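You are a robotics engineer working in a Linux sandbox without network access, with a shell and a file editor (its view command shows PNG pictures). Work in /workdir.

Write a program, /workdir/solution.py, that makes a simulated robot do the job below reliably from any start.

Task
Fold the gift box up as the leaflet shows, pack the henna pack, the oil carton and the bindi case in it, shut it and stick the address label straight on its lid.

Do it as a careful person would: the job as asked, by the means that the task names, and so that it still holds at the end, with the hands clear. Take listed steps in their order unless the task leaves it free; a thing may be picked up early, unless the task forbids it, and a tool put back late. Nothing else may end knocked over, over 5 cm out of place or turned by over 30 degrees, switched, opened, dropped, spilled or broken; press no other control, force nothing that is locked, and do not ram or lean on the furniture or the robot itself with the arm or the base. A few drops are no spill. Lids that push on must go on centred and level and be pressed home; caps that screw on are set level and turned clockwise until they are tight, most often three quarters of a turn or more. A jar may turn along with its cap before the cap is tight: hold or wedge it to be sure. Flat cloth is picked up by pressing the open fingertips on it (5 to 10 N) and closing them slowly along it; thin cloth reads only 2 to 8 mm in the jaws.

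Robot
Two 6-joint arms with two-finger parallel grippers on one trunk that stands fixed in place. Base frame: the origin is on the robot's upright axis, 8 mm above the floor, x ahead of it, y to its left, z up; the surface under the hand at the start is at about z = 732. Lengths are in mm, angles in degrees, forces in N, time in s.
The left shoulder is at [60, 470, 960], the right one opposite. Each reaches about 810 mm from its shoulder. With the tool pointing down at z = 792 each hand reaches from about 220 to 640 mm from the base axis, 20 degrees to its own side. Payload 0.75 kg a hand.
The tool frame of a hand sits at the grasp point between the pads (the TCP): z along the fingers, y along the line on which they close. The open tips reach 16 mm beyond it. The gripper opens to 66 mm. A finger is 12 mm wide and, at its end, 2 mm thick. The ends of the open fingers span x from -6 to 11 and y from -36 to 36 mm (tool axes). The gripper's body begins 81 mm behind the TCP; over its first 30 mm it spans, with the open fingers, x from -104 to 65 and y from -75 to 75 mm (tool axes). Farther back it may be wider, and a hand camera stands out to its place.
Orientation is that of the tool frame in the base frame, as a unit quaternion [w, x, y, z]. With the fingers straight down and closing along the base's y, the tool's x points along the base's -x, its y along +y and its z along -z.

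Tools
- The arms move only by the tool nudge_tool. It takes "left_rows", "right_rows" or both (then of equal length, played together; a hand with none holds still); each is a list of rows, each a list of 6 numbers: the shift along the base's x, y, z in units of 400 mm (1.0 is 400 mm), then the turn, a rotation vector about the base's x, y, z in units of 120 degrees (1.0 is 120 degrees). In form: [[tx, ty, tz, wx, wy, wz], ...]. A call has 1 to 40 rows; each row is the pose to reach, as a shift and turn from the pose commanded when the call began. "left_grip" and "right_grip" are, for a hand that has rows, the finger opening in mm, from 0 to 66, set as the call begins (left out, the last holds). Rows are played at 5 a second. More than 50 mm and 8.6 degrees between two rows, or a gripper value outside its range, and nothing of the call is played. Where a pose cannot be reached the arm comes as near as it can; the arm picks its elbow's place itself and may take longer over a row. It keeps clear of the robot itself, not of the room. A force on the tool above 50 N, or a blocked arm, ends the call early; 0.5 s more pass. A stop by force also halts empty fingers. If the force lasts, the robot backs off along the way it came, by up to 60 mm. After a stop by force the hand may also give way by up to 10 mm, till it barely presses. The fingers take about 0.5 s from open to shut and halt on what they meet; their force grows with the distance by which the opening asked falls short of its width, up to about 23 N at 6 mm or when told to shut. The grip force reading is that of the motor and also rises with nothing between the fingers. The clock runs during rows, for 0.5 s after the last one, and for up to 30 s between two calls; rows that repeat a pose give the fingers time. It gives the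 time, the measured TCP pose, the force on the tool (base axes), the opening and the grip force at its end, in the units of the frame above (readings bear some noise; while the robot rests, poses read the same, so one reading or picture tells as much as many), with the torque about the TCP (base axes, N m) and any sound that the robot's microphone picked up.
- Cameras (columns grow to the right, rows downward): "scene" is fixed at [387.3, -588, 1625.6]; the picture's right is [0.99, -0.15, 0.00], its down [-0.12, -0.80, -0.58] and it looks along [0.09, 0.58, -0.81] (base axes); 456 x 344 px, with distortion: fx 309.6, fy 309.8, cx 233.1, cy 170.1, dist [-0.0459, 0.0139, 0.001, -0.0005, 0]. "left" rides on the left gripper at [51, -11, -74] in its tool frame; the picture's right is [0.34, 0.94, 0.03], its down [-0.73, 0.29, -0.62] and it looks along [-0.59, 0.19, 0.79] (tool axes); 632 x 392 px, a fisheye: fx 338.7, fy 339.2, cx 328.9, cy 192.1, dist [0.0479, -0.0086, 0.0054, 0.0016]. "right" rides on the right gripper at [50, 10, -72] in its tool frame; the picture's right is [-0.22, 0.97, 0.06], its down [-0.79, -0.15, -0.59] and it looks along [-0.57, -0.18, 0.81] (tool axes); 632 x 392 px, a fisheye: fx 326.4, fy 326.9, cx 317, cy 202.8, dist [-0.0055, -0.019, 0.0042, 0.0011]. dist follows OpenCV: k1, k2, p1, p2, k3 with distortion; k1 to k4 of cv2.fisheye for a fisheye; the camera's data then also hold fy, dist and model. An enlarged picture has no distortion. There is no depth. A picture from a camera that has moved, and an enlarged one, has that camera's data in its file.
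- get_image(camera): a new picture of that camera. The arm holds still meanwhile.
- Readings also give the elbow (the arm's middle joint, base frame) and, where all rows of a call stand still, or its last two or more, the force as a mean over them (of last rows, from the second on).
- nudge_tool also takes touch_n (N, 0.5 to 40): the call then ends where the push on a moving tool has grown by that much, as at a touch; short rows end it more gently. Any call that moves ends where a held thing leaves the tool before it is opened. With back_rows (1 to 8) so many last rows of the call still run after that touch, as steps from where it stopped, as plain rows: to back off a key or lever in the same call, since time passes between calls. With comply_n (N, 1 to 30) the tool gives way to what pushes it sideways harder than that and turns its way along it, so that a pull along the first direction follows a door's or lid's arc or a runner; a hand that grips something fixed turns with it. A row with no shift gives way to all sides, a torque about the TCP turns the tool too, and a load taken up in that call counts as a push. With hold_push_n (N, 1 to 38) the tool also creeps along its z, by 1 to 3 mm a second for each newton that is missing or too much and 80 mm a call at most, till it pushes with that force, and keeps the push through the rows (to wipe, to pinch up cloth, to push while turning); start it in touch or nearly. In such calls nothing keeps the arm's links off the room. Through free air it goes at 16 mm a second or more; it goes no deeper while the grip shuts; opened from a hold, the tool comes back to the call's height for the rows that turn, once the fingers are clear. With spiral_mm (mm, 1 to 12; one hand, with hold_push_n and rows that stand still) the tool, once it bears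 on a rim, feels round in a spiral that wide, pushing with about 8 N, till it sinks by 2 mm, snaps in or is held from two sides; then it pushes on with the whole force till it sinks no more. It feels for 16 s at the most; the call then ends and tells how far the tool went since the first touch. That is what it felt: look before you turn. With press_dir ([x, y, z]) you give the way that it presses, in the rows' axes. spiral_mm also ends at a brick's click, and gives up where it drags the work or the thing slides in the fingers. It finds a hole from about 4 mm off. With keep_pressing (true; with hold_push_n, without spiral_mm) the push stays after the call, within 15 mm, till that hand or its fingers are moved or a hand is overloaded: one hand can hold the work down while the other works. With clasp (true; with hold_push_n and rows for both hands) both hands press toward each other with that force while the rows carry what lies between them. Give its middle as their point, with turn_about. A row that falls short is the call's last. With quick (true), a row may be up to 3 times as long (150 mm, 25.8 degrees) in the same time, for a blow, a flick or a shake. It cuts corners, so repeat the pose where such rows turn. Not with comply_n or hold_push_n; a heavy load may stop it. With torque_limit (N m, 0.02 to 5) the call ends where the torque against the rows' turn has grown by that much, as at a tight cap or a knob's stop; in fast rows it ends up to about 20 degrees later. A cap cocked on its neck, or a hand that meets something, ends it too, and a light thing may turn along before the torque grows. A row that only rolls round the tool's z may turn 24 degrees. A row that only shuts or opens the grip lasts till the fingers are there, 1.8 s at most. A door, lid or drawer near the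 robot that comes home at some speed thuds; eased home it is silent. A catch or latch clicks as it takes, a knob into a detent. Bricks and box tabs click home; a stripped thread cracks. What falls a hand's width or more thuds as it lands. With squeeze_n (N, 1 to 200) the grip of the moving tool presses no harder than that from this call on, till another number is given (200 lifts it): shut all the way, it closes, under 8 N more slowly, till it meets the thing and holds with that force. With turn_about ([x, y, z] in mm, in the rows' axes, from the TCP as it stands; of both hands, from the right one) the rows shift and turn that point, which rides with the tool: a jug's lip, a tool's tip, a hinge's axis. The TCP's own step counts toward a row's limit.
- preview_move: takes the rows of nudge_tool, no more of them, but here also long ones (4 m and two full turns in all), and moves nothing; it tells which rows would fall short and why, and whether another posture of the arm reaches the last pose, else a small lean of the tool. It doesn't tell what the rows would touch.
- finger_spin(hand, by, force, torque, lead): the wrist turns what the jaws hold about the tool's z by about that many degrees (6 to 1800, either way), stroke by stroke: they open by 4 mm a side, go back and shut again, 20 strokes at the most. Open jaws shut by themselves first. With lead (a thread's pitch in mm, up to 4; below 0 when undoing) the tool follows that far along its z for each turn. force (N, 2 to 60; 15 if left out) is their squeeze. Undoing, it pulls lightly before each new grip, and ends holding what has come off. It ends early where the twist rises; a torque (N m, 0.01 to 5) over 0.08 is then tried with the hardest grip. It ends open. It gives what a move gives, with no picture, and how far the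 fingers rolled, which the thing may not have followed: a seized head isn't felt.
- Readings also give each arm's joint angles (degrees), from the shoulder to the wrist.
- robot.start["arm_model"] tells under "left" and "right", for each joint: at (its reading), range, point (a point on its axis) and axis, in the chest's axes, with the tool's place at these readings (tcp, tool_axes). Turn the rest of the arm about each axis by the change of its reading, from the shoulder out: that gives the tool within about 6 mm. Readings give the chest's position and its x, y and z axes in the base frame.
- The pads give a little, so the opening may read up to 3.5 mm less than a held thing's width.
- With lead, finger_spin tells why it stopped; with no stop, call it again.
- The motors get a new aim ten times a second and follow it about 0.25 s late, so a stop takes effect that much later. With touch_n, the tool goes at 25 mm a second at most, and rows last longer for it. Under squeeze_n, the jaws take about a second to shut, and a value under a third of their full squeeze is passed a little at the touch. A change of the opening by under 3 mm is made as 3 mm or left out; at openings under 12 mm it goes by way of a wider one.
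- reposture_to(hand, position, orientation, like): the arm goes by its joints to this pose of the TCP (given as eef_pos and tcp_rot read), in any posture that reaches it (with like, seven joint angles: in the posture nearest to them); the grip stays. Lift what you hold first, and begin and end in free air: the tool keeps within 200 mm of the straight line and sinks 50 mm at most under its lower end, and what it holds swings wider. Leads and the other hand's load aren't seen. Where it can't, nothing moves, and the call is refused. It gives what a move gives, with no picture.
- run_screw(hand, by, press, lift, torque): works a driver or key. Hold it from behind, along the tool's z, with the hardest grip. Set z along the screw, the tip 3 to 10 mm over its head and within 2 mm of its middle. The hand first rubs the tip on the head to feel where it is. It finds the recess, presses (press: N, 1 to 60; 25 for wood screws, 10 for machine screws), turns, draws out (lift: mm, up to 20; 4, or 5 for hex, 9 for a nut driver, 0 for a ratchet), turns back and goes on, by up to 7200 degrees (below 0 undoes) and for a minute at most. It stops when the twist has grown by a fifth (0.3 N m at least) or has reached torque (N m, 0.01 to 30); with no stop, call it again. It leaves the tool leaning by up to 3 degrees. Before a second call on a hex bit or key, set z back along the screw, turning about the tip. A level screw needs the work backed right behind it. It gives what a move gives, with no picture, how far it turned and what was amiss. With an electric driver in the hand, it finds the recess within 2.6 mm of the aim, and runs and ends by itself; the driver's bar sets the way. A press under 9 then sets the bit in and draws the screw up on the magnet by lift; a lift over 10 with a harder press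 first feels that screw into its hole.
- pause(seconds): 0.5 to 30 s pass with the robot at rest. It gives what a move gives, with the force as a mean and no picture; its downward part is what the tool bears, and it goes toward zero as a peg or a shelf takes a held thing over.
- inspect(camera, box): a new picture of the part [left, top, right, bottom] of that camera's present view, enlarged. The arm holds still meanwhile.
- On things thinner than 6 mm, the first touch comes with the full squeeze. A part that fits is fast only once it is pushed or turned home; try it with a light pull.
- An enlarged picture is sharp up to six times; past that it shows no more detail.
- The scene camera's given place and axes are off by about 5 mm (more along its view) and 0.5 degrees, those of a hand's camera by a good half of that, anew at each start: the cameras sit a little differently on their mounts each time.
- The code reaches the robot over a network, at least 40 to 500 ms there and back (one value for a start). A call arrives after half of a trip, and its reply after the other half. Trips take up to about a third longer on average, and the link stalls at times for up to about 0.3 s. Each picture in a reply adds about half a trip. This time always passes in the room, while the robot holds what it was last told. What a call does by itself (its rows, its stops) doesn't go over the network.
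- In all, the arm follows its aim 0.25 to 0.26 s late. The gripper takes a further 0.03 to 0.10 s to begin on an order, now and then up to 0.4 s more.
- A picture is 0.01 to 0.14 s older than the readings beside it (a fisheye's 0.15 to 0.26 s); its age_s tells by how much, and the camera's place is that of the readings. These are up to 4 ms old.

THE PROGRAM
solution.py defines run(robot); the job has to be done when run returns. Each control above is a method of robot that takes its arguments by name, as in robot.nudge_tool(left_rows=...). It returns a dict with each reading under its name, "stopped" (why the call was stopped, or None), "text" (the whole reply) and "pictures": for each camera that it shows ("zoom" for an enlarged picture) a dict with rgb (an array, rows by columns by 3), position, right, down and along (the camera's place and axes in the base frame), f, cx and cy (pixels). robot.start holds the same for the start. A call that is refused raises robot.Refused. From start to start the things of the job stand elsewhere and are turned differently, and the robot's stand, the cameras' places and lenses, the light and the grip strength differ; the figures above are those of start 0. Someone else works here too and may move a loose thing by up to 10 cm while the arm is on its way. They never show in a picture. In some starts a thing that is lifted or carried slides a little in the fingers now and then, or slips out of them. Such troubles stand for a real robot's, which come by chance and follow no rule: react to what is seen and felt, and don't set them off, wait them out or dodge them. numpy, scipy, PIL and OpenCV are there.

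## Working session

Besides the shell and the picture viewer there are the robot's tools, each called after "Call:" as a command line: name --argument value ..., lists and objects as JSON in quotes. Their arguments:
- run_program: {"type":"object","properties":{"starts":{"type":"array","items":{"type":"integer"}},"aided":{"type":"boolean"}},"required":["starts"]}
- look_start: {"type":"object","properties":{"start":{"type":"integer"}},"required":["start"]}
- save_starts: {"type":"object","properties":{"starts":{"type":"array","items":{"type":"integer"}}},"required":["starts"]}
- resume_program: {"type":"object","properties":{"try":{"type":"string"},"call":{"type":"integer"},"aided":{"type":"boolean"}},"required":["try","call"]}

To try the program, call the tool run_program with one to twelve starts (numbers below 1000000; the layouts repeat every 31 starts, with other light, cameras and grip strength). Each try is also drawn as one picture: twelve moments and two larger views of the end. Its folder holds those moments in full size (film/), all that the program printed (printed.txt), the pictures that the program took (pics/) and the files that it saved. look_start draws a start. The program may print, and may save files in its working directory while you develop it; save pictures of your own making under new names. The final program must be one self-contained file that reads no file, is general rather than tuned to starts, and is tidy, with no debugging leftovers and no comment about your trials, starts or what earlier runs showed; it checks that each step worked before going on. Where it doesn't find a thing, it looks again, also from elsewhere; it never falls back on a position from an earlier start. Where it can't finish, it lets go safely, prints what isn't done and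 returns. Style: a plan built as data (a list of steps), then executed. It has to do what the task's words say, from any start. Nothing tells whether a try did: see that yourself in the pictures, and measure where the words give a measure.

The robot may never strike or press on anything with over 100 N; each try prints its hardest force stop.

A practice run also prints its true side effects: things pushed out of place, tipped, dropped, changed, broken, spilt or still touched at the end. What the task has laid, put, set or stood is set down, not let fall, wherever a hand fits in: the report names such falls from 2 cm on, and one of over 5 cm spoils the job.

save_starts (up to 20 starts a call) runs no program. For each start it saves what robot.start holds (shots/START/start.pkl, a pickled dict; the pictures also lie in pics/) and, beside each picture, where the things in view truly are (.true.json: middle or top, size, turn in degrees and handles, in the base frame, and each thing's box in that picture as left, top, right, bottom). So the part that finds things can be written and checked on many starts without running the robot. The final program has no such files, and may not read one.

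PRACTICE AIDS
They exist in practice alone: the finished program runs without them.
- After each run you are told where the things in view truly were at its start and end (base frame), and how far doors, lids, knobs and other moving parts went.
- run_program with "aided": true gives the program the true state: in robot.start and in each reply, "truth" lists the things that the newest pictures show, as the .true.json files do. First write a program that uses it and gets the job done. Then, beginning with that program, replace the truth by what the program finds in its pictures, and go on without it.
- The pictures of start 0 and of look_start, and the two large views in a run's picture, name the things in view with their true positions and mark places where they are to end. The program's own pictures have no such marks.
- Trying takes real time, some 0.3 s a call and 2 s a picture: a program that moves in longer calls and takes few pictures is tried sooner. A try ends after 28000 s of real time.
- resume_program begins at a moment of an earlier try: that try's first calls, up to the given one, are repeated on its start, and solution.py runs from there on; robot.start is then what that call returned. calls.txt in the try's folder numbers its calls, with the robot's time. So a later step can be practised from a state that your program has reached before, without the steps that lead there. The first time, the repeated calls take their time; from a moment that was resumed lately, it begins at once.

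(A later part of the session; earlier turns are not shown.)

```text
truly, at the start (base frame, mm): gift box middle [384.0, 35.0, 745.0], turned -93.0 degrees; henna pack middle [612.0, 349.0, 759.0], turned 135.0 degrees; gift box inside top [388.0, 34.0, 746.0], turned -93.0 degrees; oil carton middle [575.0, 295.0, 761.0], turned 101.0 degrees; bindi case middle [511.0, 272.0, 759.0], turned 57.0 degrees; address label middle [411.0, -401.0, 818.0], turned -70.0 degrees; gift box left inner wall middle [394.0, 208.0, 745.0], turned to -0.0 degrees (shut 90.0, open 0.0); gift box left wall top middle [392.0, 179.0, 745.0], turned to -0.0 degrees (shut 90.0, open 0.0); gift box left outer wall middle [390.0, 149.0, 745.0], turned to -0.0 degrees (shut 90.0, open 0.0); gift box left front ear middle [313.0, 146.0, 745.0], turned to -0.0 degrees (shut 90.0, open 0.0); gift box left back ear middle [466.0, 137.0, 745.0], turned to 0.0 degrees (shut 90.0, open 0.0); gift box front wall middle [306.0, 39.0, 745.0], turned to 0.0 degrees (shut 90.0, open 0.0); gift box right front ear middle [301.0, -68.0, 745.0], turned to -0.0 degrees (shut 90.0, open 0.0); gift box left lid wing middle [544.0, 122.0, 745.0], turned to 0.0 degrees (shut 90.0, open 0.0); gift box back wall middle [462.0, 30.0, 745.0], turned to -0.0 degrees (shut 90.0, open 0.0); gift box right outer wall middle [377.0, -80.0, 745.0], turned to -0.0 degrees (shut 90.0, open 0.0)
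truly, at the end (base frame, mm): address label middle [389.0, 0.0, 797.0], turned -88.0 degrees; label feeder middle [452.0, -387.0, 781.0], turned -70.0 degrees; gift board middle [562.0, 313.0, 747.0], turned -58.0 degrees; gift box left wall top middle [384.0, 83.0, 797.0], turned to 94.6 degrees (shut 90.0, open 0.0); gift box right wall top middle [391.0, -87.0, 798.0], turned to 83.9 degrees (shut 90.0, open 0.0); gift box left outer wall middle [384.0, 87.0, 771.0], turned to 89.5 degrees (shut 90.0, open 0.0); gift box right outer wall middle [391.0, -90.0, 771.0], turned to 89.5 degrees (shut 90.0, open 0.0); gift box right inner wall middle [391.0, -83.0, 773.0], turned to 95.2 degrees (shut 90.0, open 0.0); gift box left inner wall middle [384.0, 79.0, 771.0], turned to 84.6 degrees (shut 90.0, open 0.0); gift box right lid wing middle [392.0, -79.0, 776.0], turned to 88.8 degrees (shut 90.0, open 0.0); gift box lid middle [388.0, -2.0, 795.0], turned to 91.5 degrees (shut 90.0, open 0.0)
truly, parts that move: gift box left inner wall turns from 90 (shut) to 0 (open) degrees: -0 at the start, -0 to 113.5 on the way, 84.6 at the end; gift box left wall top turns from 90 (shut) to 0 (open) degrees: -0 at the start, -0.5 to 99.3 on the way, 94.6 at the end; gift box left outer wall turns from 90 (shut) to 0 (open) degrees: -0 at the start, -0.1 to 90.6 on the way, 89.5 at the end; gift box left front ear turns from 90 (shut) to 0 (open) degrees: -0 at the start, -6.5 to 156.5 on the way, 89.4 at the end; gift box left back ear turns from 90 (shut) to 0 (open) degrees: 0 at the start, -3 to 155.9 on the way, 89.4 at the end; gift box front wall turns from 90 (shut) to 0 (open) degrees: 0 at the start, 0 to 137.8 on the way, 89.3 at the end; gift box right front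 ear turns from 90 (shut) to 0 (open) degrees: -0 at the start, -6.5 to 154.8 on the way, 89.4 at the end; gift box left lid wing turns from 90 (shut) to 0 (open) degrees: 0 at the start, -11.1 to 151.6 on the way, 90.5 at the end
Trouble at 'pack the oil carton': the oil carton lies in the box already.
The box is folded, packed, shut and labelled.

start 95: the program ran to its end; ended at 1610 s after 708 calls; force stops 0; side effects: none; picture: runs/098_start95/film.png
truly, at the start (base frame, mm): gift box middle [312.0, -44.0, 734.0], turned -92.0 degrees; henna pack middle [542.0, 219.0, 749.0], turned 53.0 degrees; gift box inside top [316.0, -44.0, 736.0], turned -92.0 degrees; oil carton middle [458.0, 249.0, 752.0], turned 137.0 degrees; bindi case middle [383.0, 272.0, 748.0], turned -21.0 degrees; address label middle [319.0, -390.0, 808.0], turned -98.0 degrees; gift box left inner wall middle [319.0, 130.0, 734.0], turned to -0.0 degrees (shut 90.0, open 0.0); gift board middle [457.0, 235.0, 737.0], turned -110.0 degrees; gift box left wall top middle [318.0, 101.0, 734.0], turned to -0.0 degrees (shut 90.0, open 0.0); gift box left back ear middle [393.0, 60.0, 734.0], turned to 0.0 degrees (shut 90.0, open 0.0); gift box left outer wall middle [317.0, 71.0, 734.0], turned to -0.0 degrees (shut 90.0, open 0.0); gift box back wall middle [391.0, -47.0, 734.0], turned to -0.0 degrees (shut 90.0, open 0.0); gift box right outer wall middle [308.0, -159.0, 734.0], turned to -0.0 degrees (shut 90.0, open 0.0); gift box right back ear middle [385.0, -154.0, 734.0], turned to 0.0 degrees (shut 90.0, open 0.0); gift box left lid wing middle [471.0, 46.0, 734.0], turned to 0.0 degrees (shut 90.0, open 0.0); gift box right wall top middle [307.0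, -189.0, 734.0], turned to -0.0 degrees (shut 90.0, open 0.0)
truly, at the end (base frame, mm): address label middle [393.0, 2.0, 787.0], turned -90.0 degrees; label feeder middle [363.0, -396.0, 770.0], turned -98.0 degrees; gift board middle [461.0, 238.0, 737.0], turned -109.0 degrees; gift box right wall top middle [390.0, -85.0, 788.0], turned to 83.4 degrees (shut 90.0, open 0.0); gift box left wall top middle [391.0, 85.0, 788.0], turned to 80.8 degrees (shut 90.0, open 0.0); gift box right outer wall middle [390.0, -89.0, 761.0], turned to 89.5 degrees (shut 90.0, open 0.0); gift box left outer wall middle [391.0, 89.0, 761.0], turned to 89.5 degrees (shut 90.0, open 0.0); gift box right inner wall middle [390.0, -81.0, 762.0], turned to 95.7 degrees (shut 90.0, open 0.0); gift box left inner wall middle [391.0, 81.0, 763.0], turned to 98.3 degrees (shut 90.0, open 0.0); gift box right lid wing middle [391.0, -77.0, 766.0], turned to 88.8 degrees (shut 90.0, open 0.0); gift box lid middle [391.0, 0.0, 785.0], turned to 91.5 degrees (shut 90.0, open 0.0)
truly, parts that move: gift box left inner wall turns from 90 (shut) to 0 (open) degrees: -0 at the start, -0 to 109.1 on the way, 98.3 at the end; gift box left wall top turns from 90 (shut) to 0 (open) degrees: -0 at the start, -0.5 to 98.8 on the way, 80.8 at the end; gift box left back ear turns from 90 (shut) to 0 (open) degrees: 0 at the start, -5.4 to 149.4 on the way, 89.5 at the end; gift box left outer wall turns from 90 (shut) to 0 (open) degrees: -0 at the start, -0 to 90.5 on the way, 89.5 at the end; gift box back wall turns from 90 (shut) to 0 (open) degrees: -0 at the start, -0 to 109.4 on the way, 91.2 at the end; gift box right outer wall turns from 90 (shut) to 0 (open) degrees: -0 at the start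, -0 to 91.5 on the way, 89.5 at the end; gift box right back ear turns from 90 (shut) to 0 (open) degrees: 0 at the start, -1 to 150.8 on the way, 89.4 at the end; gift box left lid wing turns from 90 (shut) to 0 (open) degrees: 0 at the start, -18.3 to 145 on the way, 88.8 at the end
The box is folded, packed, shut and labelled.

start 96: the program ran to its end; ended at 1720 s after 789 calls; force stops 0; side effects: none; picture: runs/098_start96/film.png
truly, at the start (base frame, mm): gift box middle [294.0, -52.0, 746.0], turned -97.0 degrees; henna pack middle [625.0, 145.0, 761.0], turned -146.0 degrees; gift box inside top [298.0, -52.0, 748.0], turned -97.0 degrees; oil carton middle [584.0, 219.0, 764.0], turned 1.0 degrees; bindi case middle [530.0, 274.0, 760.0], turned -108.0 degrees; address label middle [296.0, -378.0, 820.0], turned -118.0 degrees; gift box left inner wall middle [314.0, 121.0, 746.0], turned to -0.0 degrees (shut 90.0, open 0.0); gift box right back ear middle [358.0, -167.0, 746.0], turned to 0.0 degrees (shut 90.0, open 0.0); gift box right outer wall middle [281.0, -166.0, 746.0], turned to -0.0 degrees (shut 90.0, open 0.0); gift box left wall top middle [311.0, 92.0, 746.0], turned to -0.0 degrees (shut 90.0, open 0.0); gift box back wall middle [372.0, -61.0, 746.0], turned to -0.0 degrees (shut 90.0, open 0.0); gift box right wall top middle [277.0, -196.0, 746.0], turned to -0.0 degrees (shut 90.0, open 0.0); gift box left back ear middle [383.0, 46.0, 746.0], turned to 0.0 degrees (shut 90.0, open 0.0); gift box left outer wall middle [308.0, 62.0, 746.0], turned to -0.0 degrees (shut 90.0, open 0.0); gift box right lid wing middle [437.0, -166.0, 746.0], turned to 0.0 degrees (shut 90.0, open 0.0); gift box right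 inner wall middle [274.0, -225.0, 746.0], turned to -0.0 degrees (shut 90.0, open 0.0)
truly, at the end (base frame, mm): address label middle [396.0, 2.0, 800.0], turned -94.0 degrees; label feeder middle [335.0, -399.0, 782.0], turned -118.0 degrees; gift box left wall top middle [398.0, 83.0, 800.0], turned to 83.3 degrees (shut 90.0, open 0.0); gift box right wall top middle [389.0, -87.0, 799.0], turned to 85.9 degrees (shut 90.0, open 0.0); gift box right outer wall middle [389.0, -90.0, 773.0], turned to 89.5 degrees (shut 90.0, open 0.0); gift box left outer wall middle [398.0, 87.0, 773.0], turned to 89.5 degrees (shut 90.0, open 0.0); gift box left inner wall middle [398.0, 79.0, 774.0], turned to 95.9 degrees (shut 90.0, open 0.0); gift box right inner wall middle [390.0, -83.0, 774.0], turned to 93.3 degrees (shut 90.0, open 0.0); gift box right lid wing middle [390.0, -79.0, 778.0], turned to 88.8 degrees (shut 90.0, open 0.0); gift board middle [580.0, 205.0, 749.0], turned -151.0 degrees; gift box lid middle [394.0, -2.0, 797.0], turned to 91.5 degrees (shut 90.0, open 0.0)
truly, parts that move: gift box left inner wall turns from 90 (shut) to 0 (open) degrees: -0 at the start, -0 to 109.4 on the way, 95.9 at the end; gift box right back ear turns from 90 (shut) to 0 (open) degrees: 0 at the start, -0.9 to 150.2 on the way, 89.4 at the end; gift box right outer wall turns from 90 (shut) to 0 (open) degrees: -0 at the start, -0.4 to 91.4 on the way, 89.5 at the end; gift box left wall top turns from 90 (shut) to 0 (open) degrees: -0 at the start, -0.5 to 98.8 on the way, 83.3 at the end; gift box back wall turns from 90 (shut) to 0 (open) degrees: -0 at the start, -0 to 109.2 on the way, 91.2 at the end; gift box right wall top turns from 90 (shut) to 0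 (open) degrees: -0 at the start, -0 to 97.5 on the way, 85.9 at the end; gift box left back ear turns from 90 (shut) to 0 (open) degrees: 0 at the start, -5.8 to 149.2 on the way, 89.4 at the end; gift box left outer wall turns from 90 (shut) to 0 (open) degrees: -0 at the start, -0.6 to 90.5 on the way, 89.5 at the end
Trouble at 'pack the henna pack': the henna pack slipped out of the fingers.
Trouble at 'pack the bindi case': the bindi case lies in the box already.
The box is folded, packed, shut and labelled.

start 97: the program ran to its end; ended at 1585 s after 718 calls; force stops 0; side effects: none; picture: runs/098_start97/film.png
truly, at the start (base frame, mm): gift box middle [319.0, -152.0, 733.0], turned -83.0 degrees; henna pack middle [439.0, 193.0, 747.0], turned -153.0 degrees; gift box inside top [323.0, -152.0, 734.0], turned -83.0 degrees; oil carton middle [421.0, 252.0, 751.0], turned 56.0 degrees; bindi case middle [354.0, 344.0, 746.0], turned -85.0 degrees; address label middle [396.0, -400.0, 806.0], turned -120.0 degrees; gift box back wall middle [396.0, -143.0, 733.0], turned to -0.0 degrees (shut 90.0, open 0.0); gift box left inner wall middle [298.0, 20.0, 733.0], turned to -0.0 degrees (shut 90.0, open 0.0); gift box right back ear middle [407.0, -250.0, 733.0], turned to 0.0 degrees (shut 90.0, open 0.0); gift box lid middle [472.0, -134.0, 733.0], turned to -0.0 degrees (shut 90.0, open 0.0); gift box left wall top middle [302.0, -8.0, 733.0], turned to -0.0 degrees (shut 90.0, open 0.0); gift box right outer wall middle [332.0, -267.0, 733.0], turned to -0.0 degrees (shut 90.0, open 0.0); gift box right lid wing middle [484.0, -230.0, 733.0], turned to 0.0 degrees (shut 90.0, open 0.0); gift box left back ear middle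 [382.0, -37.0, 733.0], turned to 0.0 degrees (shut 90.0, open 0.0); gift box left outer wall middle [305.0, -38.0, 733.0], turned to -0.0 degrees (shut 90.0, open 0.0); gift box right wall top middle [335.0, -296.0, 733.0], turned to -0.0 degrees (shut 90.0, open 0.0)
truly, at the end (base frame, mm): address label middle [404.0, 23.0, 785.0], turned -101.0 degrees; label feeder middle [434.0, -422.0, 769.0], turned -120.0 degrees; gift board middle [402.0, 268.0, 735.0], turned -155.0 degrees; gift box left wall top middle [418.0, 106.0, 786.0], turned to 80.4 degrees (shut 90.0, open 0.0); gift box left outer wall middle [419.0, 109.0, 759.0], turned to 89.5 degrees (shut 90.0, open 0.0); gift box right wall top middle [385.0, -62.0, 785.0], turned to 94.8 degrees (shut 90.0, open 0.0); gift box left inner wall middle [417.0, 102.0, 761.0], turned to 98.7 degrees (shut 90.0, open 0.0); gift box right outer wall middle [385.0, -65.0, 759.0], turned to 89.5 degrees (shut 90.0, open 0.0); gift box right inner wall middle [386.0, -58.0, 759.0], turned to 84.4 degrees (shut 90.0, open 0.0); gift box right lid wing middle [388.0, -54.0, 764.0], turned to 88.8 degrees (shut 90.0, open 0.0); gift box front wall middle [351.0, 32.0, 759.0], turned to 89.3 degrees (shut 90.0, open 0.0); gift box lid middle [402.0, 22.0, 783.0], turned to 91.5 degrees (shut 90.0, open 0.0); gift box tuck flap middle [354.0, 31.0, 758.0], turned to 88.0 degrees (shut 90.0, open 0.0)
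truly, parts that move: gift box back wall turns from 90 (shut) to 0 (open) degrees: -0 at the start, -0 to 109 on the way, 91.2 at the end; gift box left inner wall turns from 90 (shut) to 0 (open) degrees: -0 at the start, -0 to 111.4 on the way, 98.7 at the end; gift box right back ear turns from 90 (shut) to 0 (open) degrees: 0 at the start, -1.1 to 152.3 on the way, 89.4 at the end; gift box lid turns from 90 (shut) to 0 (open) degrees: -0 at the start, -2.8 to 91.5 on the way, 91.5 at the end; gift box left wall top turns from 90 (shut) to 0 (open) degrees: -0 at the start, -0.6 to 98.4 on the way, 80.4 at the end; gift box right outer wall turns from 90 (shut) to 0 (open) degrees: -0 at the start, -0 to 91.8 on the way, 89.5 at the end; gift box right lid wing turns from 90 (shut) to 0 (open) degrees: 0 at the start, -1.5 to 139.9 on the way, 88.8 at the end; gift box left back ear turns from 90 (shut) to 0 (open) degrees: 0 at the start, -4.1 to 150.5 on the way, 89.5 at the end
The box is folded, packed, shut and labelled.

start 98: the program ran to its end; ended at 1569 s after 671 calls; force stops 0; side effects: none; picture: runs/098_start98/film.png
truly, at the start (base frame, mm): gift box middle [305.0, -57.0, 740.0], turned -98.0 degrees; henna pack middle [422.0, 180.0, 755.0], turned -22.0 degrees; gift box inside top [309.0, -58.0, 741.0], turned -98.0 degrees; oil carton middle [404.0, 274.0, 757.0], turned 109.0 degrees; bindi case middle [434.0, 353.0, 754.0], turned 36.0 degrees; address label middle [323.0, -452.0, 813.0], turned -86.0 degrees; gift box back wall middle [383.0, -68.0, 740.0], turned to -0.0 degrees (shut 90.0, open 0.0); gift box right back ear middle [366.0, -174.0, 740.0], turned to 0.0 degrees (shut 90.0, open 0.0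); gift box right outer wall middle [289.0, -171.0, 740.0], turned to -0.0 degrees (shut 90.0, open 0.0); gift box right wall top middle [285.0, -200.0, 740.0], turned to -0.0 degrees (shut 90.0, open 0.0); gift box lid middle [458.0, -79.0, 740.0], turned to -0.0 degrees (shut 90.0, open 0.0); gift box front wall middle [228.0, -46.0, 740.0], turned to 0.0 degrees (shut 90.0, open 0.0); gift box right lid wing middle [445.0, -174.0, 740.0], turned to 0.0 degrees (shut 90.0, open 0.0); gift box right front ear middle [214.0, -152.0, 740.0], turned to -0.0 degrees (shut 90.0, open 0.0); gift box right inner wall middle [280.0, -229.0, 740.0], turned to -0.0 degrees (shut 90.0, open 0.0); gift box left back ear middle [396.0, 38.0, 740.0], turned to 0.0 degrees (shut 90.0, open 0.0)
truly, at the end (base frame, mm): address label middle [384.0, -3.0, 792.0], turned -93.0 degrees; label feeder middle [365.0, -448.0, 776.0], turned -86.0 degrees; gift board middle [417.0, 267.0, 742.0], turned 170.0 degrees; gift box right wall top middle [378.0, -86.0, 793.0], turned to 86.3 degrees (shut 90.0, open 0.0); gift box left wall top middle [385.0, 84.0, 792.0], turned to 92.6 degrees (shut 90.0, open 0.0); gift box right outer wall middle [377.0, -89.0, 766.0], turned to 89.5 degrees (shut 90.0, open 0.0); gift box right inner wall middle [378.0, -82.0, 767.0], turned to 92.9 degrees (shut 90.0, open 0.0); gift box right lid wing middle [379.0, -78.0, 771.0], turned to 88.8 degrees (shut 90.0, open 0.0); gift box left outer wall middle [386.0, 88.0, 766.0], turned to 89.5 degrees (shut 90.0, open 0.0); gift box left inner wall middle [385.0, 80.0, 767.0], turned to 86.6 degrees (shut 90.0, open 0.0); gift box lid middle [382.0, -1.0, 790.0], turned to 91.5 degrees (shut 90.0,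 open 0.0)
truly, parts that move: gift box back wall turns from 90 (shut) to 0 (open) degrees: -0 at the start, -0 to 112.3 on the way, 91.1 at the end; gift box right back ear turns from 90 (shut) to 0 (open) degrees: 0 at the start, -0.9 to 154.7 on the way, 89.4 at the end; gift box right outer wall turns from 90 (shut) to 0 (open) degrees: -0 at the start, -0 to 91.9 on the way, 89.5 at the end; gift box right wall top turns from 90 (shut) to 0 (open) degrees: -0 at the start, -0 to 98.2 on the way, 86.3 at the end; gift box lid turns from 90 (shut) to 0 (open) degrees: -0 at the start, -3.2 to 91.5 on the way, 91.5 at the end; gift box front wall turns from 90 (shut) to 0 (open) degrees: 0 at the start, 0 to 137.1 on the way, 89.3 at the end; gift box right lid wing turns from 90 (shut) to 0 (open) degrees: 0 at the start, -1.2 to 145.7 on the way, 88.8 at the end; gift box right front ear turns from 90 (shut) to 0 (open) degrees: -0 at the start, -5.1 to 150.9 on the way, 89.4 at the end
The box is folded, packed, shut and labelled.

start 99: the program ran to its end; ended at 1591 s after 682 calls; force stops 0; side effects: none; picture: runs/098_start99/film.png
truly, at the start (base frame, mm): gift box middle [293.0, -26.0, 736.0], turned -83.0 degrees; henna pack middle [430.0, 285.0, 751.0], turned 56.0 degrees; gift box inside top [297.0, -26.0, 737.0], turned -83.0 degrees; oil carton middle [380.0, 329.0, 753.0], turned 7.0 degrees; bindi case middle [370.0, 414.0, 752.0], turned 83.0 degrees; address label middle [292.0, -370.0, 810.0], turned -116.0 degrees; gift board middle [390.0, 351.0, 739.0], turned -149.0 degrees; gift box left inner wall middle [271.0, 146.0, 736.0], turned to -0.0 degrees (shut 90.0, open 0.0); gift box front wall middle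 [216.0, -36.0, 736.0], turned to 0.0 degrees (shut 90.0, open 0.0); gift box left lid wing middle [435.0, 89.0, 736.0], turned to 0.0 degrees (shut 90.0, open 0.0); gift box left back ear middle [356.0, 90.0, 736.0], turned to 0.0 degrees (shut 90.0, open 0.0); gift box right outer wall middle [308.0, -140.0, 736.0], turned to -0.0 degrees (shut 90.0, open 0.0); gift box back wall middle [371.0, -16.0, 736.0], turned to -0.0 degrees (shut 90.0, open 0.0); gift box right front ear middle [231.0, -142.0, 736.0], turned to -0.0 degrees (shut 90.0, open 0.0); gift box left wall top middle [275.0, 118.0, 736.0], turned to -0.0 degrees (shut 90.0, open 0.0); gift box right wall top middle [311.0, -170.0, 736.0], turned to -0.0 degrees (shut 90.0, open 0.0)
truly, at the end (base frame, mm): address label middle [379.0, -8.0, 788.0], turned -89.0 degrees; label feeder middle [331.0, -390.0, 772.0], turned -116.0 degrees; gift board middle [390.0, 351.0, 739.0], turned -149.0 degrees; gift box right wall top middle [379.0, -93.0, 789.0], turned to 86.5 degrees (shut 90.0, open 0.0); gift box left wall top middle [373.0, 77.0, 789.0], turned to 94.8 degrees (shut 90.0, open 0.0); gift box right outer wall middle [379.0, -97.0, 763.0], turned to 89.5 degrees (shut 90.0, open 0.0); gift box left outer wall middle [373.0, 80.0, 763.0], turned to 89.5 degrees (shut 90.0, open 0.0); gift box right inner wall middle [379.0, -90.0, 764.0], turned to 92.7 degrees (shut 90.0, open 0.0); gift box right lid wing middle [379.0, -85.0, 767.0], turned to 89.0 degrees (shut 90.0, open 0.0); gift box left inner wall middle [373.0, 73.0, 763.0], turned to 84.4 degrees (shut 90.0, open 0.0); gift box lid middle [376.0, -8.0, 787.0], turned to 91.5 degrees (shut 90.0, open 0.0)
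truly, parts that move: gift box left inner wall turns from 90 (shut) to 0 (open) degrees: -0 at the start, -0 to 111.1 on the way, 84.4 at the end; gift box front wall turns from 90 (shut) to 0 (open) degrees: 0 at the start, 0 to 136.4 on the way, 89.3 at the end; gift box left lid wing turns from 90 (shut) to 0 (open) degrees: 0 at the start, -19.8 to 147.3 on the way, 88.8 at the end; gift box left back ear turns from 90 (shut) to 0 (open) degrees: 0 at the start, -5.3 to 147.9 on the way, 89.4 at the end; gift box right outer wall turns from 90 (shut) to 0 (open) degrees: -0 at the start, -0 to 91.3 on the way, 89.5 at the end; gift box back wall turns from 90 (shut) to 0 (open) degrees: -0 at the start, -0 to 109.7 on the way, 91.2 at the end; gift box right front ear turns from 90 (shut) to 0 (open) degrees: -0 at the start, -3.6 to 156.4 on the way, 89.4 at the end; gift box left wall top turns from 90 (shut) to 0 (open) degrees: -0 at the start, -0.5 to 98.9 on the way, 94.8 at the end
The box is folded, packed, shut and labelled.
```

```bash
cd /workdir; cp solution.py dev/solution_098.py; ls runs/098_start96 runs/098_start96/film; ls runs/098_start96/pics | wc -l; grep -n "get_image" runs/098_start96/calls.txt | awk '{print $1,$2,$3,$4,$5}' | tr '\n' ';' | cut -c1-200; head -5 runs/098_start96/calls.txt
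```

```text
runs/098_start96:
calls.txt
film
film.png
pics
printed.txt
solution.py

runs/098_start96/film:
00_0s.png
01_49s.png
02_91s.png
03_158s.png
04_262s.png
05_420s.png
06_583s.png
07_795s.png
08_983s.png
09_1222s.png
10_1443s.png
11_1720s.png
348
2:2 2.4 s get_image ;5:5 9.6 s get_image ;7:7 12.1 s get_image ;9:9 15.0 s get_image ;11:11 17.6 s get_image ;13:13 20.3 s get_image ;15:15 22.9 s get_image ;17:17 25.6 s get_image ;19:19 29.2 s get_i
1 2.2 s nudge_tool
2 2.4 s get_image
3 5.6 s nudge_tool
4 9.5 s nudge_tool
5 9.6 s get_image
```

View /workdir/runs/098_start78/film.png

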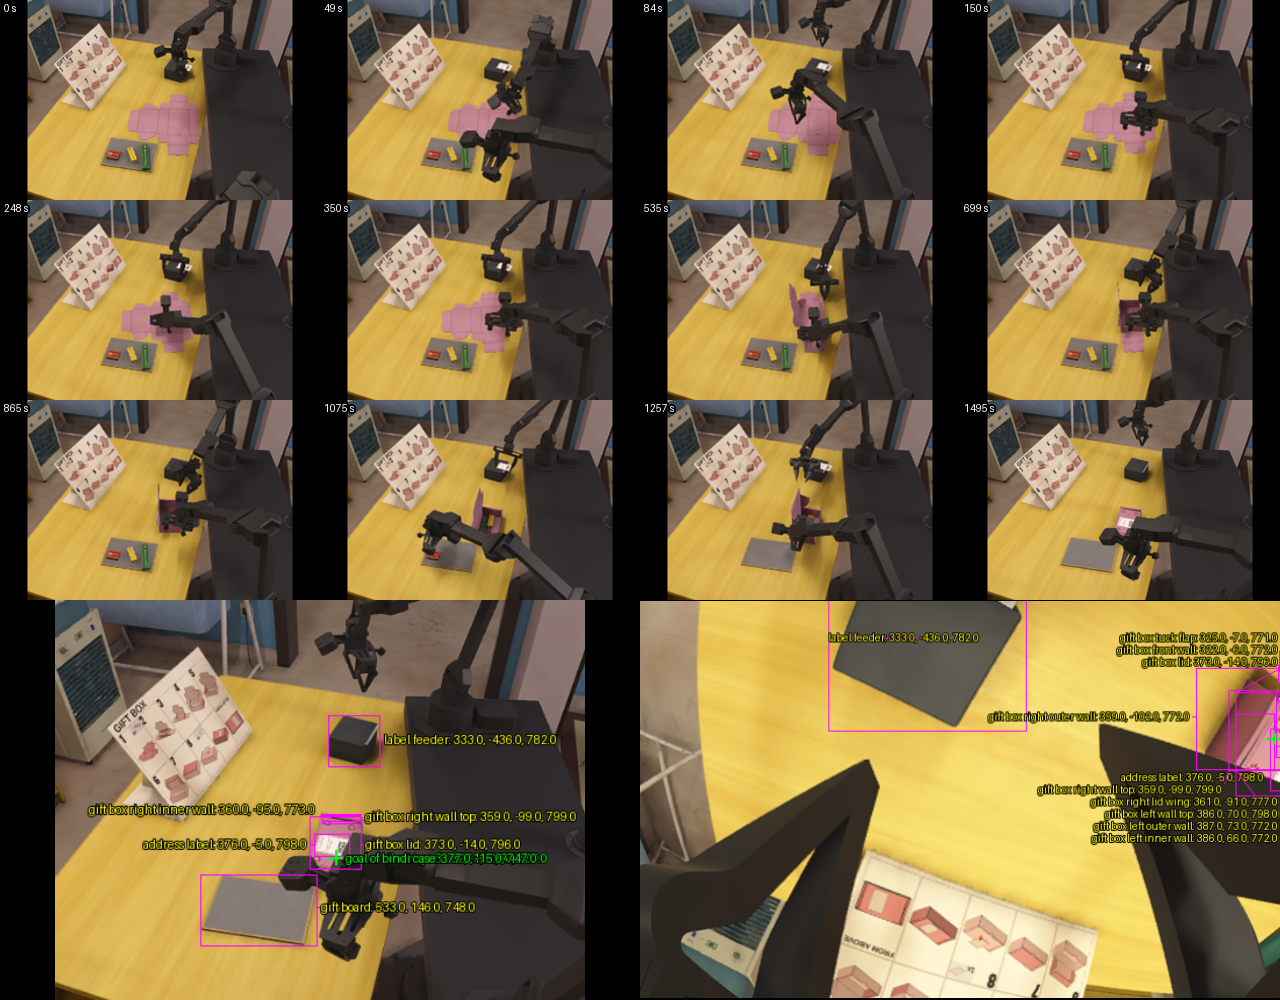

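```bash
cd /workdir && cat mont.py | head -20; for s in 94 96 78; do ls runs/098_start$s/pics/*.png | xargs -n1 basename | tail -62 | tr '\n' ' ' | sed 's/.png//g; s/_left/L/g; s/_right/R/g'; echo; done
```

```text
import sys
from PIL import Image, ImageDraw
# usage: mont.py out cols scale rot files...
out,cols,w,rot=sys.argv[1],int(sys.argv[2]),int(sys.argv[3]),int(sys.argv[4]); fs=sys.argv[5:]
ims=[]
for f in fs:
    im=Image.open(f).convert('RGB')
    if rot: im=im.rotate(rot,expand=True)
    im=im.resize((w,int(im.height*w/im.width)),Image.LANCZOS)
    ImageDraw.Draw(im).text((3,3),'/'.join(f.split('/')[-3::2]),fill=(255,255,0))
    ims.append(im)
h=max(i.height for i in ims); rows=(len(ims)+cols-1)//cols
W=Image.new('RGB',(w*cols,h*rows))
for i,im in enumerate(ims): W.paste(im,(w*(i%cols),h*(i//cols)))
W.save(out)
495R 497R 500R 503L 506L 509L 513L 516L 519L 525R 535L 536R 538R 542R 545L 548L 551L 554L 557L 560L 563L 565L 569L 572L 582L 583R 585R 588R 591L 594L 597L 601L 604L 607L 613R 623L 624R 626R 632L 633R 635R 661L 662R 664R 677L 678R 680R 700L 701R 703R 721L 722R 724R 731R 734R 747L 749L 768L 769R 771R 776L 780L 
564R 566L 569R 572L 577L 580L 583L 586L 590L 596R 607L 608R 610L 613R 616L 620L 623L 626L 629L 632L 639R 649L 650R 652L 655R 658L 662L 665L 668L 671L 675L 678L 680L 683L 686L 696L 697R 699L 704L 705R 707L 733L 734R 736L 750L 751R 753L 773L 774R 776L 793L 794R 796L 803R 806R 818L 820L 838L 839R 841L 847L 851L 
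470R 473R 487L 488R 490R 493R 496L 499L 504L 507L 510L 513L 519R 529L 530R 532R 536R 539L 542L 546L 549L 552L 555L 561R 572L 573R 575R 578R 581L 584L 588L 591L 594L 598L 604R 614L 615R 617R 622L 623R 625R 652L 653R 655R 668L 669R 671R 691L 692R 694R 712L 713R 715R 721R 724R 738L 740L 758L 759R 761R 767L 771L 
```

```bash
cd /workdir && A=runs/098_start94/pics; B=runs/098_start96/pics; python3 mont.py pics/m.png 3 460 0 $A/535_left.png $A/536_right.png $A/538_right.png $A/582_left.png $A/583_right.png $A/585_right.png $B/649_left.png $B/650_right.png $B/652_left.png $B/696_left.png $B/697_right.png $B/699_left.png
```

```text
(no output)
```

View /workdir/pics/m.png

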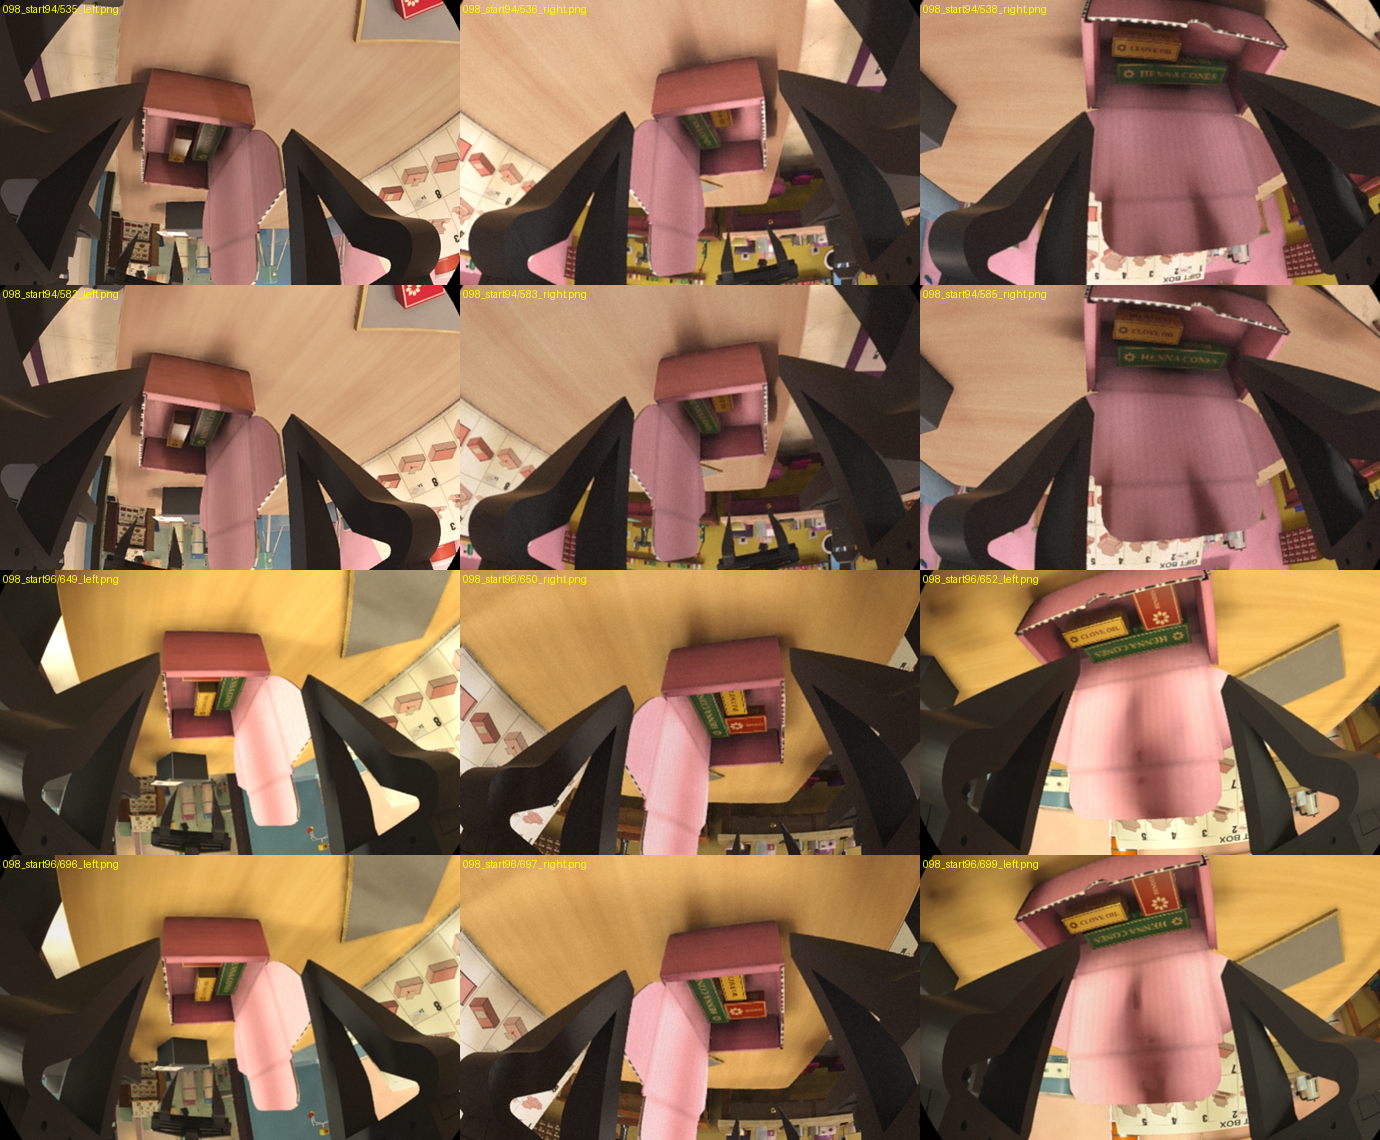

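```bash
cd /workdir && ls dev; cat dev/inbox.py; grep -l tinted dev/*.py; cat runs/098_start96/pics/649_left.json | head -c 700; ls -d runs/0[89]*_start* | wc -l; df -h /workdir | tail -1
```

```text
base0.py
base1.py
blank.py
cal.pkl
cam.py
dry.py
dryfull.py
dryslide.py
e1.py
e2.py
e3.py
e4.py
e5.py
e6.py
e60.py
e61.py
e62.py
e63.py
e64.py
e65.py
e66.py
e7.py
full.py
goff.py
grips.py
gtrace.py
hooks.py
inbox.py
jumps.py
kin.py
label_lay.py
labv.py
lib.py
margins.py
model.py
packv.py
pinch.py
pry.py
roll.py
roll2.py
solution_098.py
stats.py
steps.pkl
sub.py
survey.py
t1.py
t10.py
t11.py
t12.py
t13.py
t14.py
t15.py
t16.py
t17.py
t18.py
t19.py
t2.py
t20.py
t21.py
t22.py
t23.py
t24.py
t25.py
t26.py
t27.py
t28.py
t29.py
t3.py
t4.py
t40.py
t41.py
t42.py
t43.py
t44.py
t5.py
t6.py
t7.py
t8.py
t9.py
exec(open('/workdir/dev/lib.py').read())
import re
for d in sorted(sum((glob.glob('runs/'+a+'*') for a in sys.argv[1:]),[])):
    R=pickle.load(open(d+'/rec.pkl','rb'))
    cp={int(m[0]):int(m[1]) for m in re.findall(r'checkpoint s(\d+) call (\d+)',open(d+'/log.txt').read())}
    if 20 not in cp: continue
    s='%-11s'%d[5:]
    for k,n in ((18,HENNA),(20,HENNA),(20,OIL),(20,BINDI)):
        T={}
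        for r in R:
            if r['call']<=cp.get(k,0): T.update({t['name']:t for t in r['o'].get('truth') or []})
        if n not in T: continue
        b=T['gift box']; t=T[n]; Rb=rz(b['yaw']+90); p=(vec(*t['centre'])-b['centre'])@Rb
        c=(CORNERS*t['size'])@rz(t['yaw']-b['yaw']-90).T+p
        s+=' | %s x %.0f..%.0f y %.0f..%.0f z%.0f t%d'%(n[0],c[:,0].min(),c[:,0].max(),c[:,1].min(),c[:,1].max(),p[2],t['tilt'])
    print(s)
dev/solution_098.py
{"position": [339.3, 251.4, 931.0], "right": [0.939, 0.3181, 0.1307], "down": [0.0244, -0.4409, 0.8973], "along": [0.3431, -0.8393, -0.4217], "f": 311.9, "cx": 325.7, "cy": 185.8, "fy": 312.4, "dist": [0.0304, -0.0151, 0.0055, 0.0013], "model": "fisheye", "age_s": 0.199}86
/dev/vda        252G   11G   71G  13% /
```

```bash
cd /workdir && cat dev/lib.py dev/packv.py; grep -n "def checkpoint" -A22 dev/hooks.py
```

```text
import glob,pickle,sys,json
_s=''.join(open(_f).read() for _f in sorted(glob.glob('/workdir/src/*.py'))); open('/tmp/all.py','w').write(_s); exec(compile(_s,'/tmp/all.py','exec'))
np.set_printoptions(suppress=True,precision=2,linewidth=220)
def log(*a): print(*a)
def views(run):
    out=[]
    for d in pickle.load(open(sorted(glob.glob('/workdir/runs/'+run+'*'))[0]+'/views.pkl','rb')):
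        v=View(dict(d['lens'],rgb=cv2.imdecode(d['png'],1)),d['pose']); v.d=d; out.append(v); [v.hide(apply(d['tips'][h],f)) for h in HANDS for f in finger_shapes(d['widths'][h])] if 'widths' in d else 0
    return out
def save(name,im): cv2.imwrite('/workdir/pics/'+name+'.png',np.ascontiguousarray(im[...,::-1]) if im.ndim==3 else im)
def scatter(sets,w=330,h=260,title=''):
    im=np.full((h,w,3),255,np.uint8); al=np.vstack([np.c_[x,y] for x,y in sets]); lo,hi=al.min(0),al.max(0); hi=hi+1e-6
    f=lambda p:(int(15+(p[0]-lo[0])/(hi[0]-lo[0])*(w-30)),int(h-15-(p[1]-lo[1])/(hi[1]-lo[1])*(h-30)))
    cv2.line(im,f((lo[0],0)),f((hi[0],0)),(200,200,200)); cv2.line(im,f((0,lo[1])),f((0,hi[1])),(200,200,200))
    for (x,y),c in zip(sets,[(255,0,0),(0,0,255),(0,160,0),(200,120,0)]):
        for p in zip(x,y): cv2.circle(im,f(p),2,c,-1)
    cv2.putText(im,'%s x %.1f..%.1f y %.1f..%.1f'%(title,lo[0],hi[0],lo[1],hi[1]),(3,12),0,.4,(0,0,0)); return im
exec(open('/workdir/dev/survey.py').read())
def overlay(v,box,A,col=(0,255,0),im=None,k=1):
    im=cv2.resize(v.rgb,None,fx=k,fy=k,interpolation=cv2.INTER_CUBIC) if im is None else im
    for n,p in panel_poses(A).items():
        for z in (0,3):
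            pts=apply(compose(box,p),edge_points(PANELS[n][3],3,2,0)[0]+z*UP); c=apply(invert(v.pose),pts); u=v.pixels(c)[c[:,2]>5]
            for x,y in (u+.5)*k-.5:
                if 0<=x<im.shape[1]-1 and 0<=y<im.shape[0]-1: im[int(round(y)),int(round(x))]=col
    return im
def start_truth(n):
    T={}
    for f in glob.glob(f'/workdir/shots/{n}/pics/*.true.json'):
        d=json.load(open(f))
        for t in (d if isinstance(d,list) else d['things']): T[t['name']]=t
    return T
def start_views(n):
    s=pickle.load(open(f'/workdir/shots/{n}/start.pkl','rb')); return {c:View(p,camera_pose(p)) for c,p in s['pictures'].items()}

def draw_block(im,v,b,col=(0,255,255)):
    c=b.corners
    for i,j in itertools.combinations(range(8),2):
        if i^j in(1,2,4): cv2.polylines(im,[np.round(v.project(np.linspace(c[i],c[j],8))*8).astype(np.int32)],False,col,1,cv2.LINE_AA,3)
def edge_overlay(v,box,A,k=1,im=None):
    im=cv2.resize(v.rgb,None,fx=k,fy=k) if im is None else im; e=Edges(v,box,A)
    if not len(e.use): return im
    p,a=v.rims(*e.placed(box,A)); ev=e.evidence(p,a)
    for (x,y),q in zip((p+.5)*k-.5,ev): cv2.circle(im,(int(round(x)),int(round(y))),1,(0,255,0) if q>0 else (0,0,255) if q<0 else (128,128,128),-1)
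    return im
def grid(ims,cols,scale=1):
    ims=list(ims)
    while len(ims)%cols: ims.append(ims[0]*0)
    save('m',cv2.resize(np.vstack([np.hstack(ims[i:i+cols]) for i in range(0,len(ims),cols)]),None,fx=scale,fy=scale,interpolation=cv2.INTER_AREA))
exec(open('/workdir/dev/lib.py').read())
import re,os
if not os.path.exists('/tmp/packv.pkl'):
  out=[]
  for d in sorted(glob.glob('runs/082*')):
    d=d[5:]; V=views(d); cp={m[0]:int(m[1]) for m in re.findall(r'checkpoint (s\d+) call (\d+)',open('runs/'+d+'/log.txt').read())}
    for s in (17,18,19,20):
        if 's%d'%s in cp: vs=[v for v in V if v.d['call']<=cp['s%d'%s]][-3:]
        elif s==20 and d[9:] in('6','11','15'):
            vs=[v for v in V if v.d['call']>cp['s19']]; k=[i for i,v in enumerate(vs) if v.d['cam']=='right'][2]; vs=vs[k-1:k+2]
        else: continue
        out.append((d,s-17,[v.d for v in vs]))
  pickle.dump(out,open('/tmp/packv.pkl','wb'))
def mk(d):
    v=View(dict(d['lens'],rgb=cv2.imdecode(d['png'],1)),d['pose']); v.d=d; [v.hide(apply(d['tips'][h],f)) for h in HANDS for f in finger_shapes(d['widths'][h])]; return v
DATA=[(d,k,[mk(x) for x in ds]) for d,k,ds in pickle.load(open('/tmp/packv.pkl','rb'))]
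67:def checkpoint(name):
68-    Dev.states[name]=freeze()
69-    log('== checkpoint',name,'call',Dev.calls,'t %.0f cpu %.0f'%(Dev.rig.reply['clock'],time.process_time()-Dev.t0),tstate())
70-def run(robot):
71-    spy=Spy(robot)
72-    if STATE:
73-        st=min((pickle.loads(zlib.decompress(base64.b64decode(x))) for x in STATE),key=lambda st:sum(np.linalg.norm(vec(*st['rig']['reply'][h+'_eef_pos'])-robot.start[h+'_eef_pos']) for h in HANDS))
74-        rig=Rig.__new__(Rig); rig.__dict__.update(st['rig']); rig.robot=spy; rig.arms={}
75-        for h in HANDS: rig.arms[h]=Arm.__new__(Arm); rig.arms[h].__dict__.update(st['arms'][h])
76-        job=Job(rig); job.__dict__.update(st['job']); job.things={n:Block(*b) for n,b in job.things.items()}; Dev.calls=st['calls']; Dev.truth=dict(st['truth'],**Dev.truth); Dev.scene=st['scene']
77-    else:
78-        rig=Rig(spy); job=Job(rig); Dev.scene=dict(robot.start['pictures']['scene'],rgb=np.zeros((1,1,3)))
79-    Dev.rig,Dev.job=rig,job
80-    try: experiment(job)
81-    except Exception: log(traceback.format_exc()); print(traceback.format_exc()[-50:])
82-    pickle.dump(Dev.views,open('views.pkl','wb'))
83-    pickle.dump(Dev.states,open('states.pkl','wb'))
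84-    pickle.dump(Dev.rec,open('rec.pkl','wb'))
85-    log('END',tstate())
86-def draw(*a,**k): pass
87-
88-def relocate(job):
89-    job.box,job.angles=true_box(Dev.truth,Dev.fresh,job.box[0][2]); log('  relocate',job.box[0],'%.1f'%yaw_of(job.box))
```

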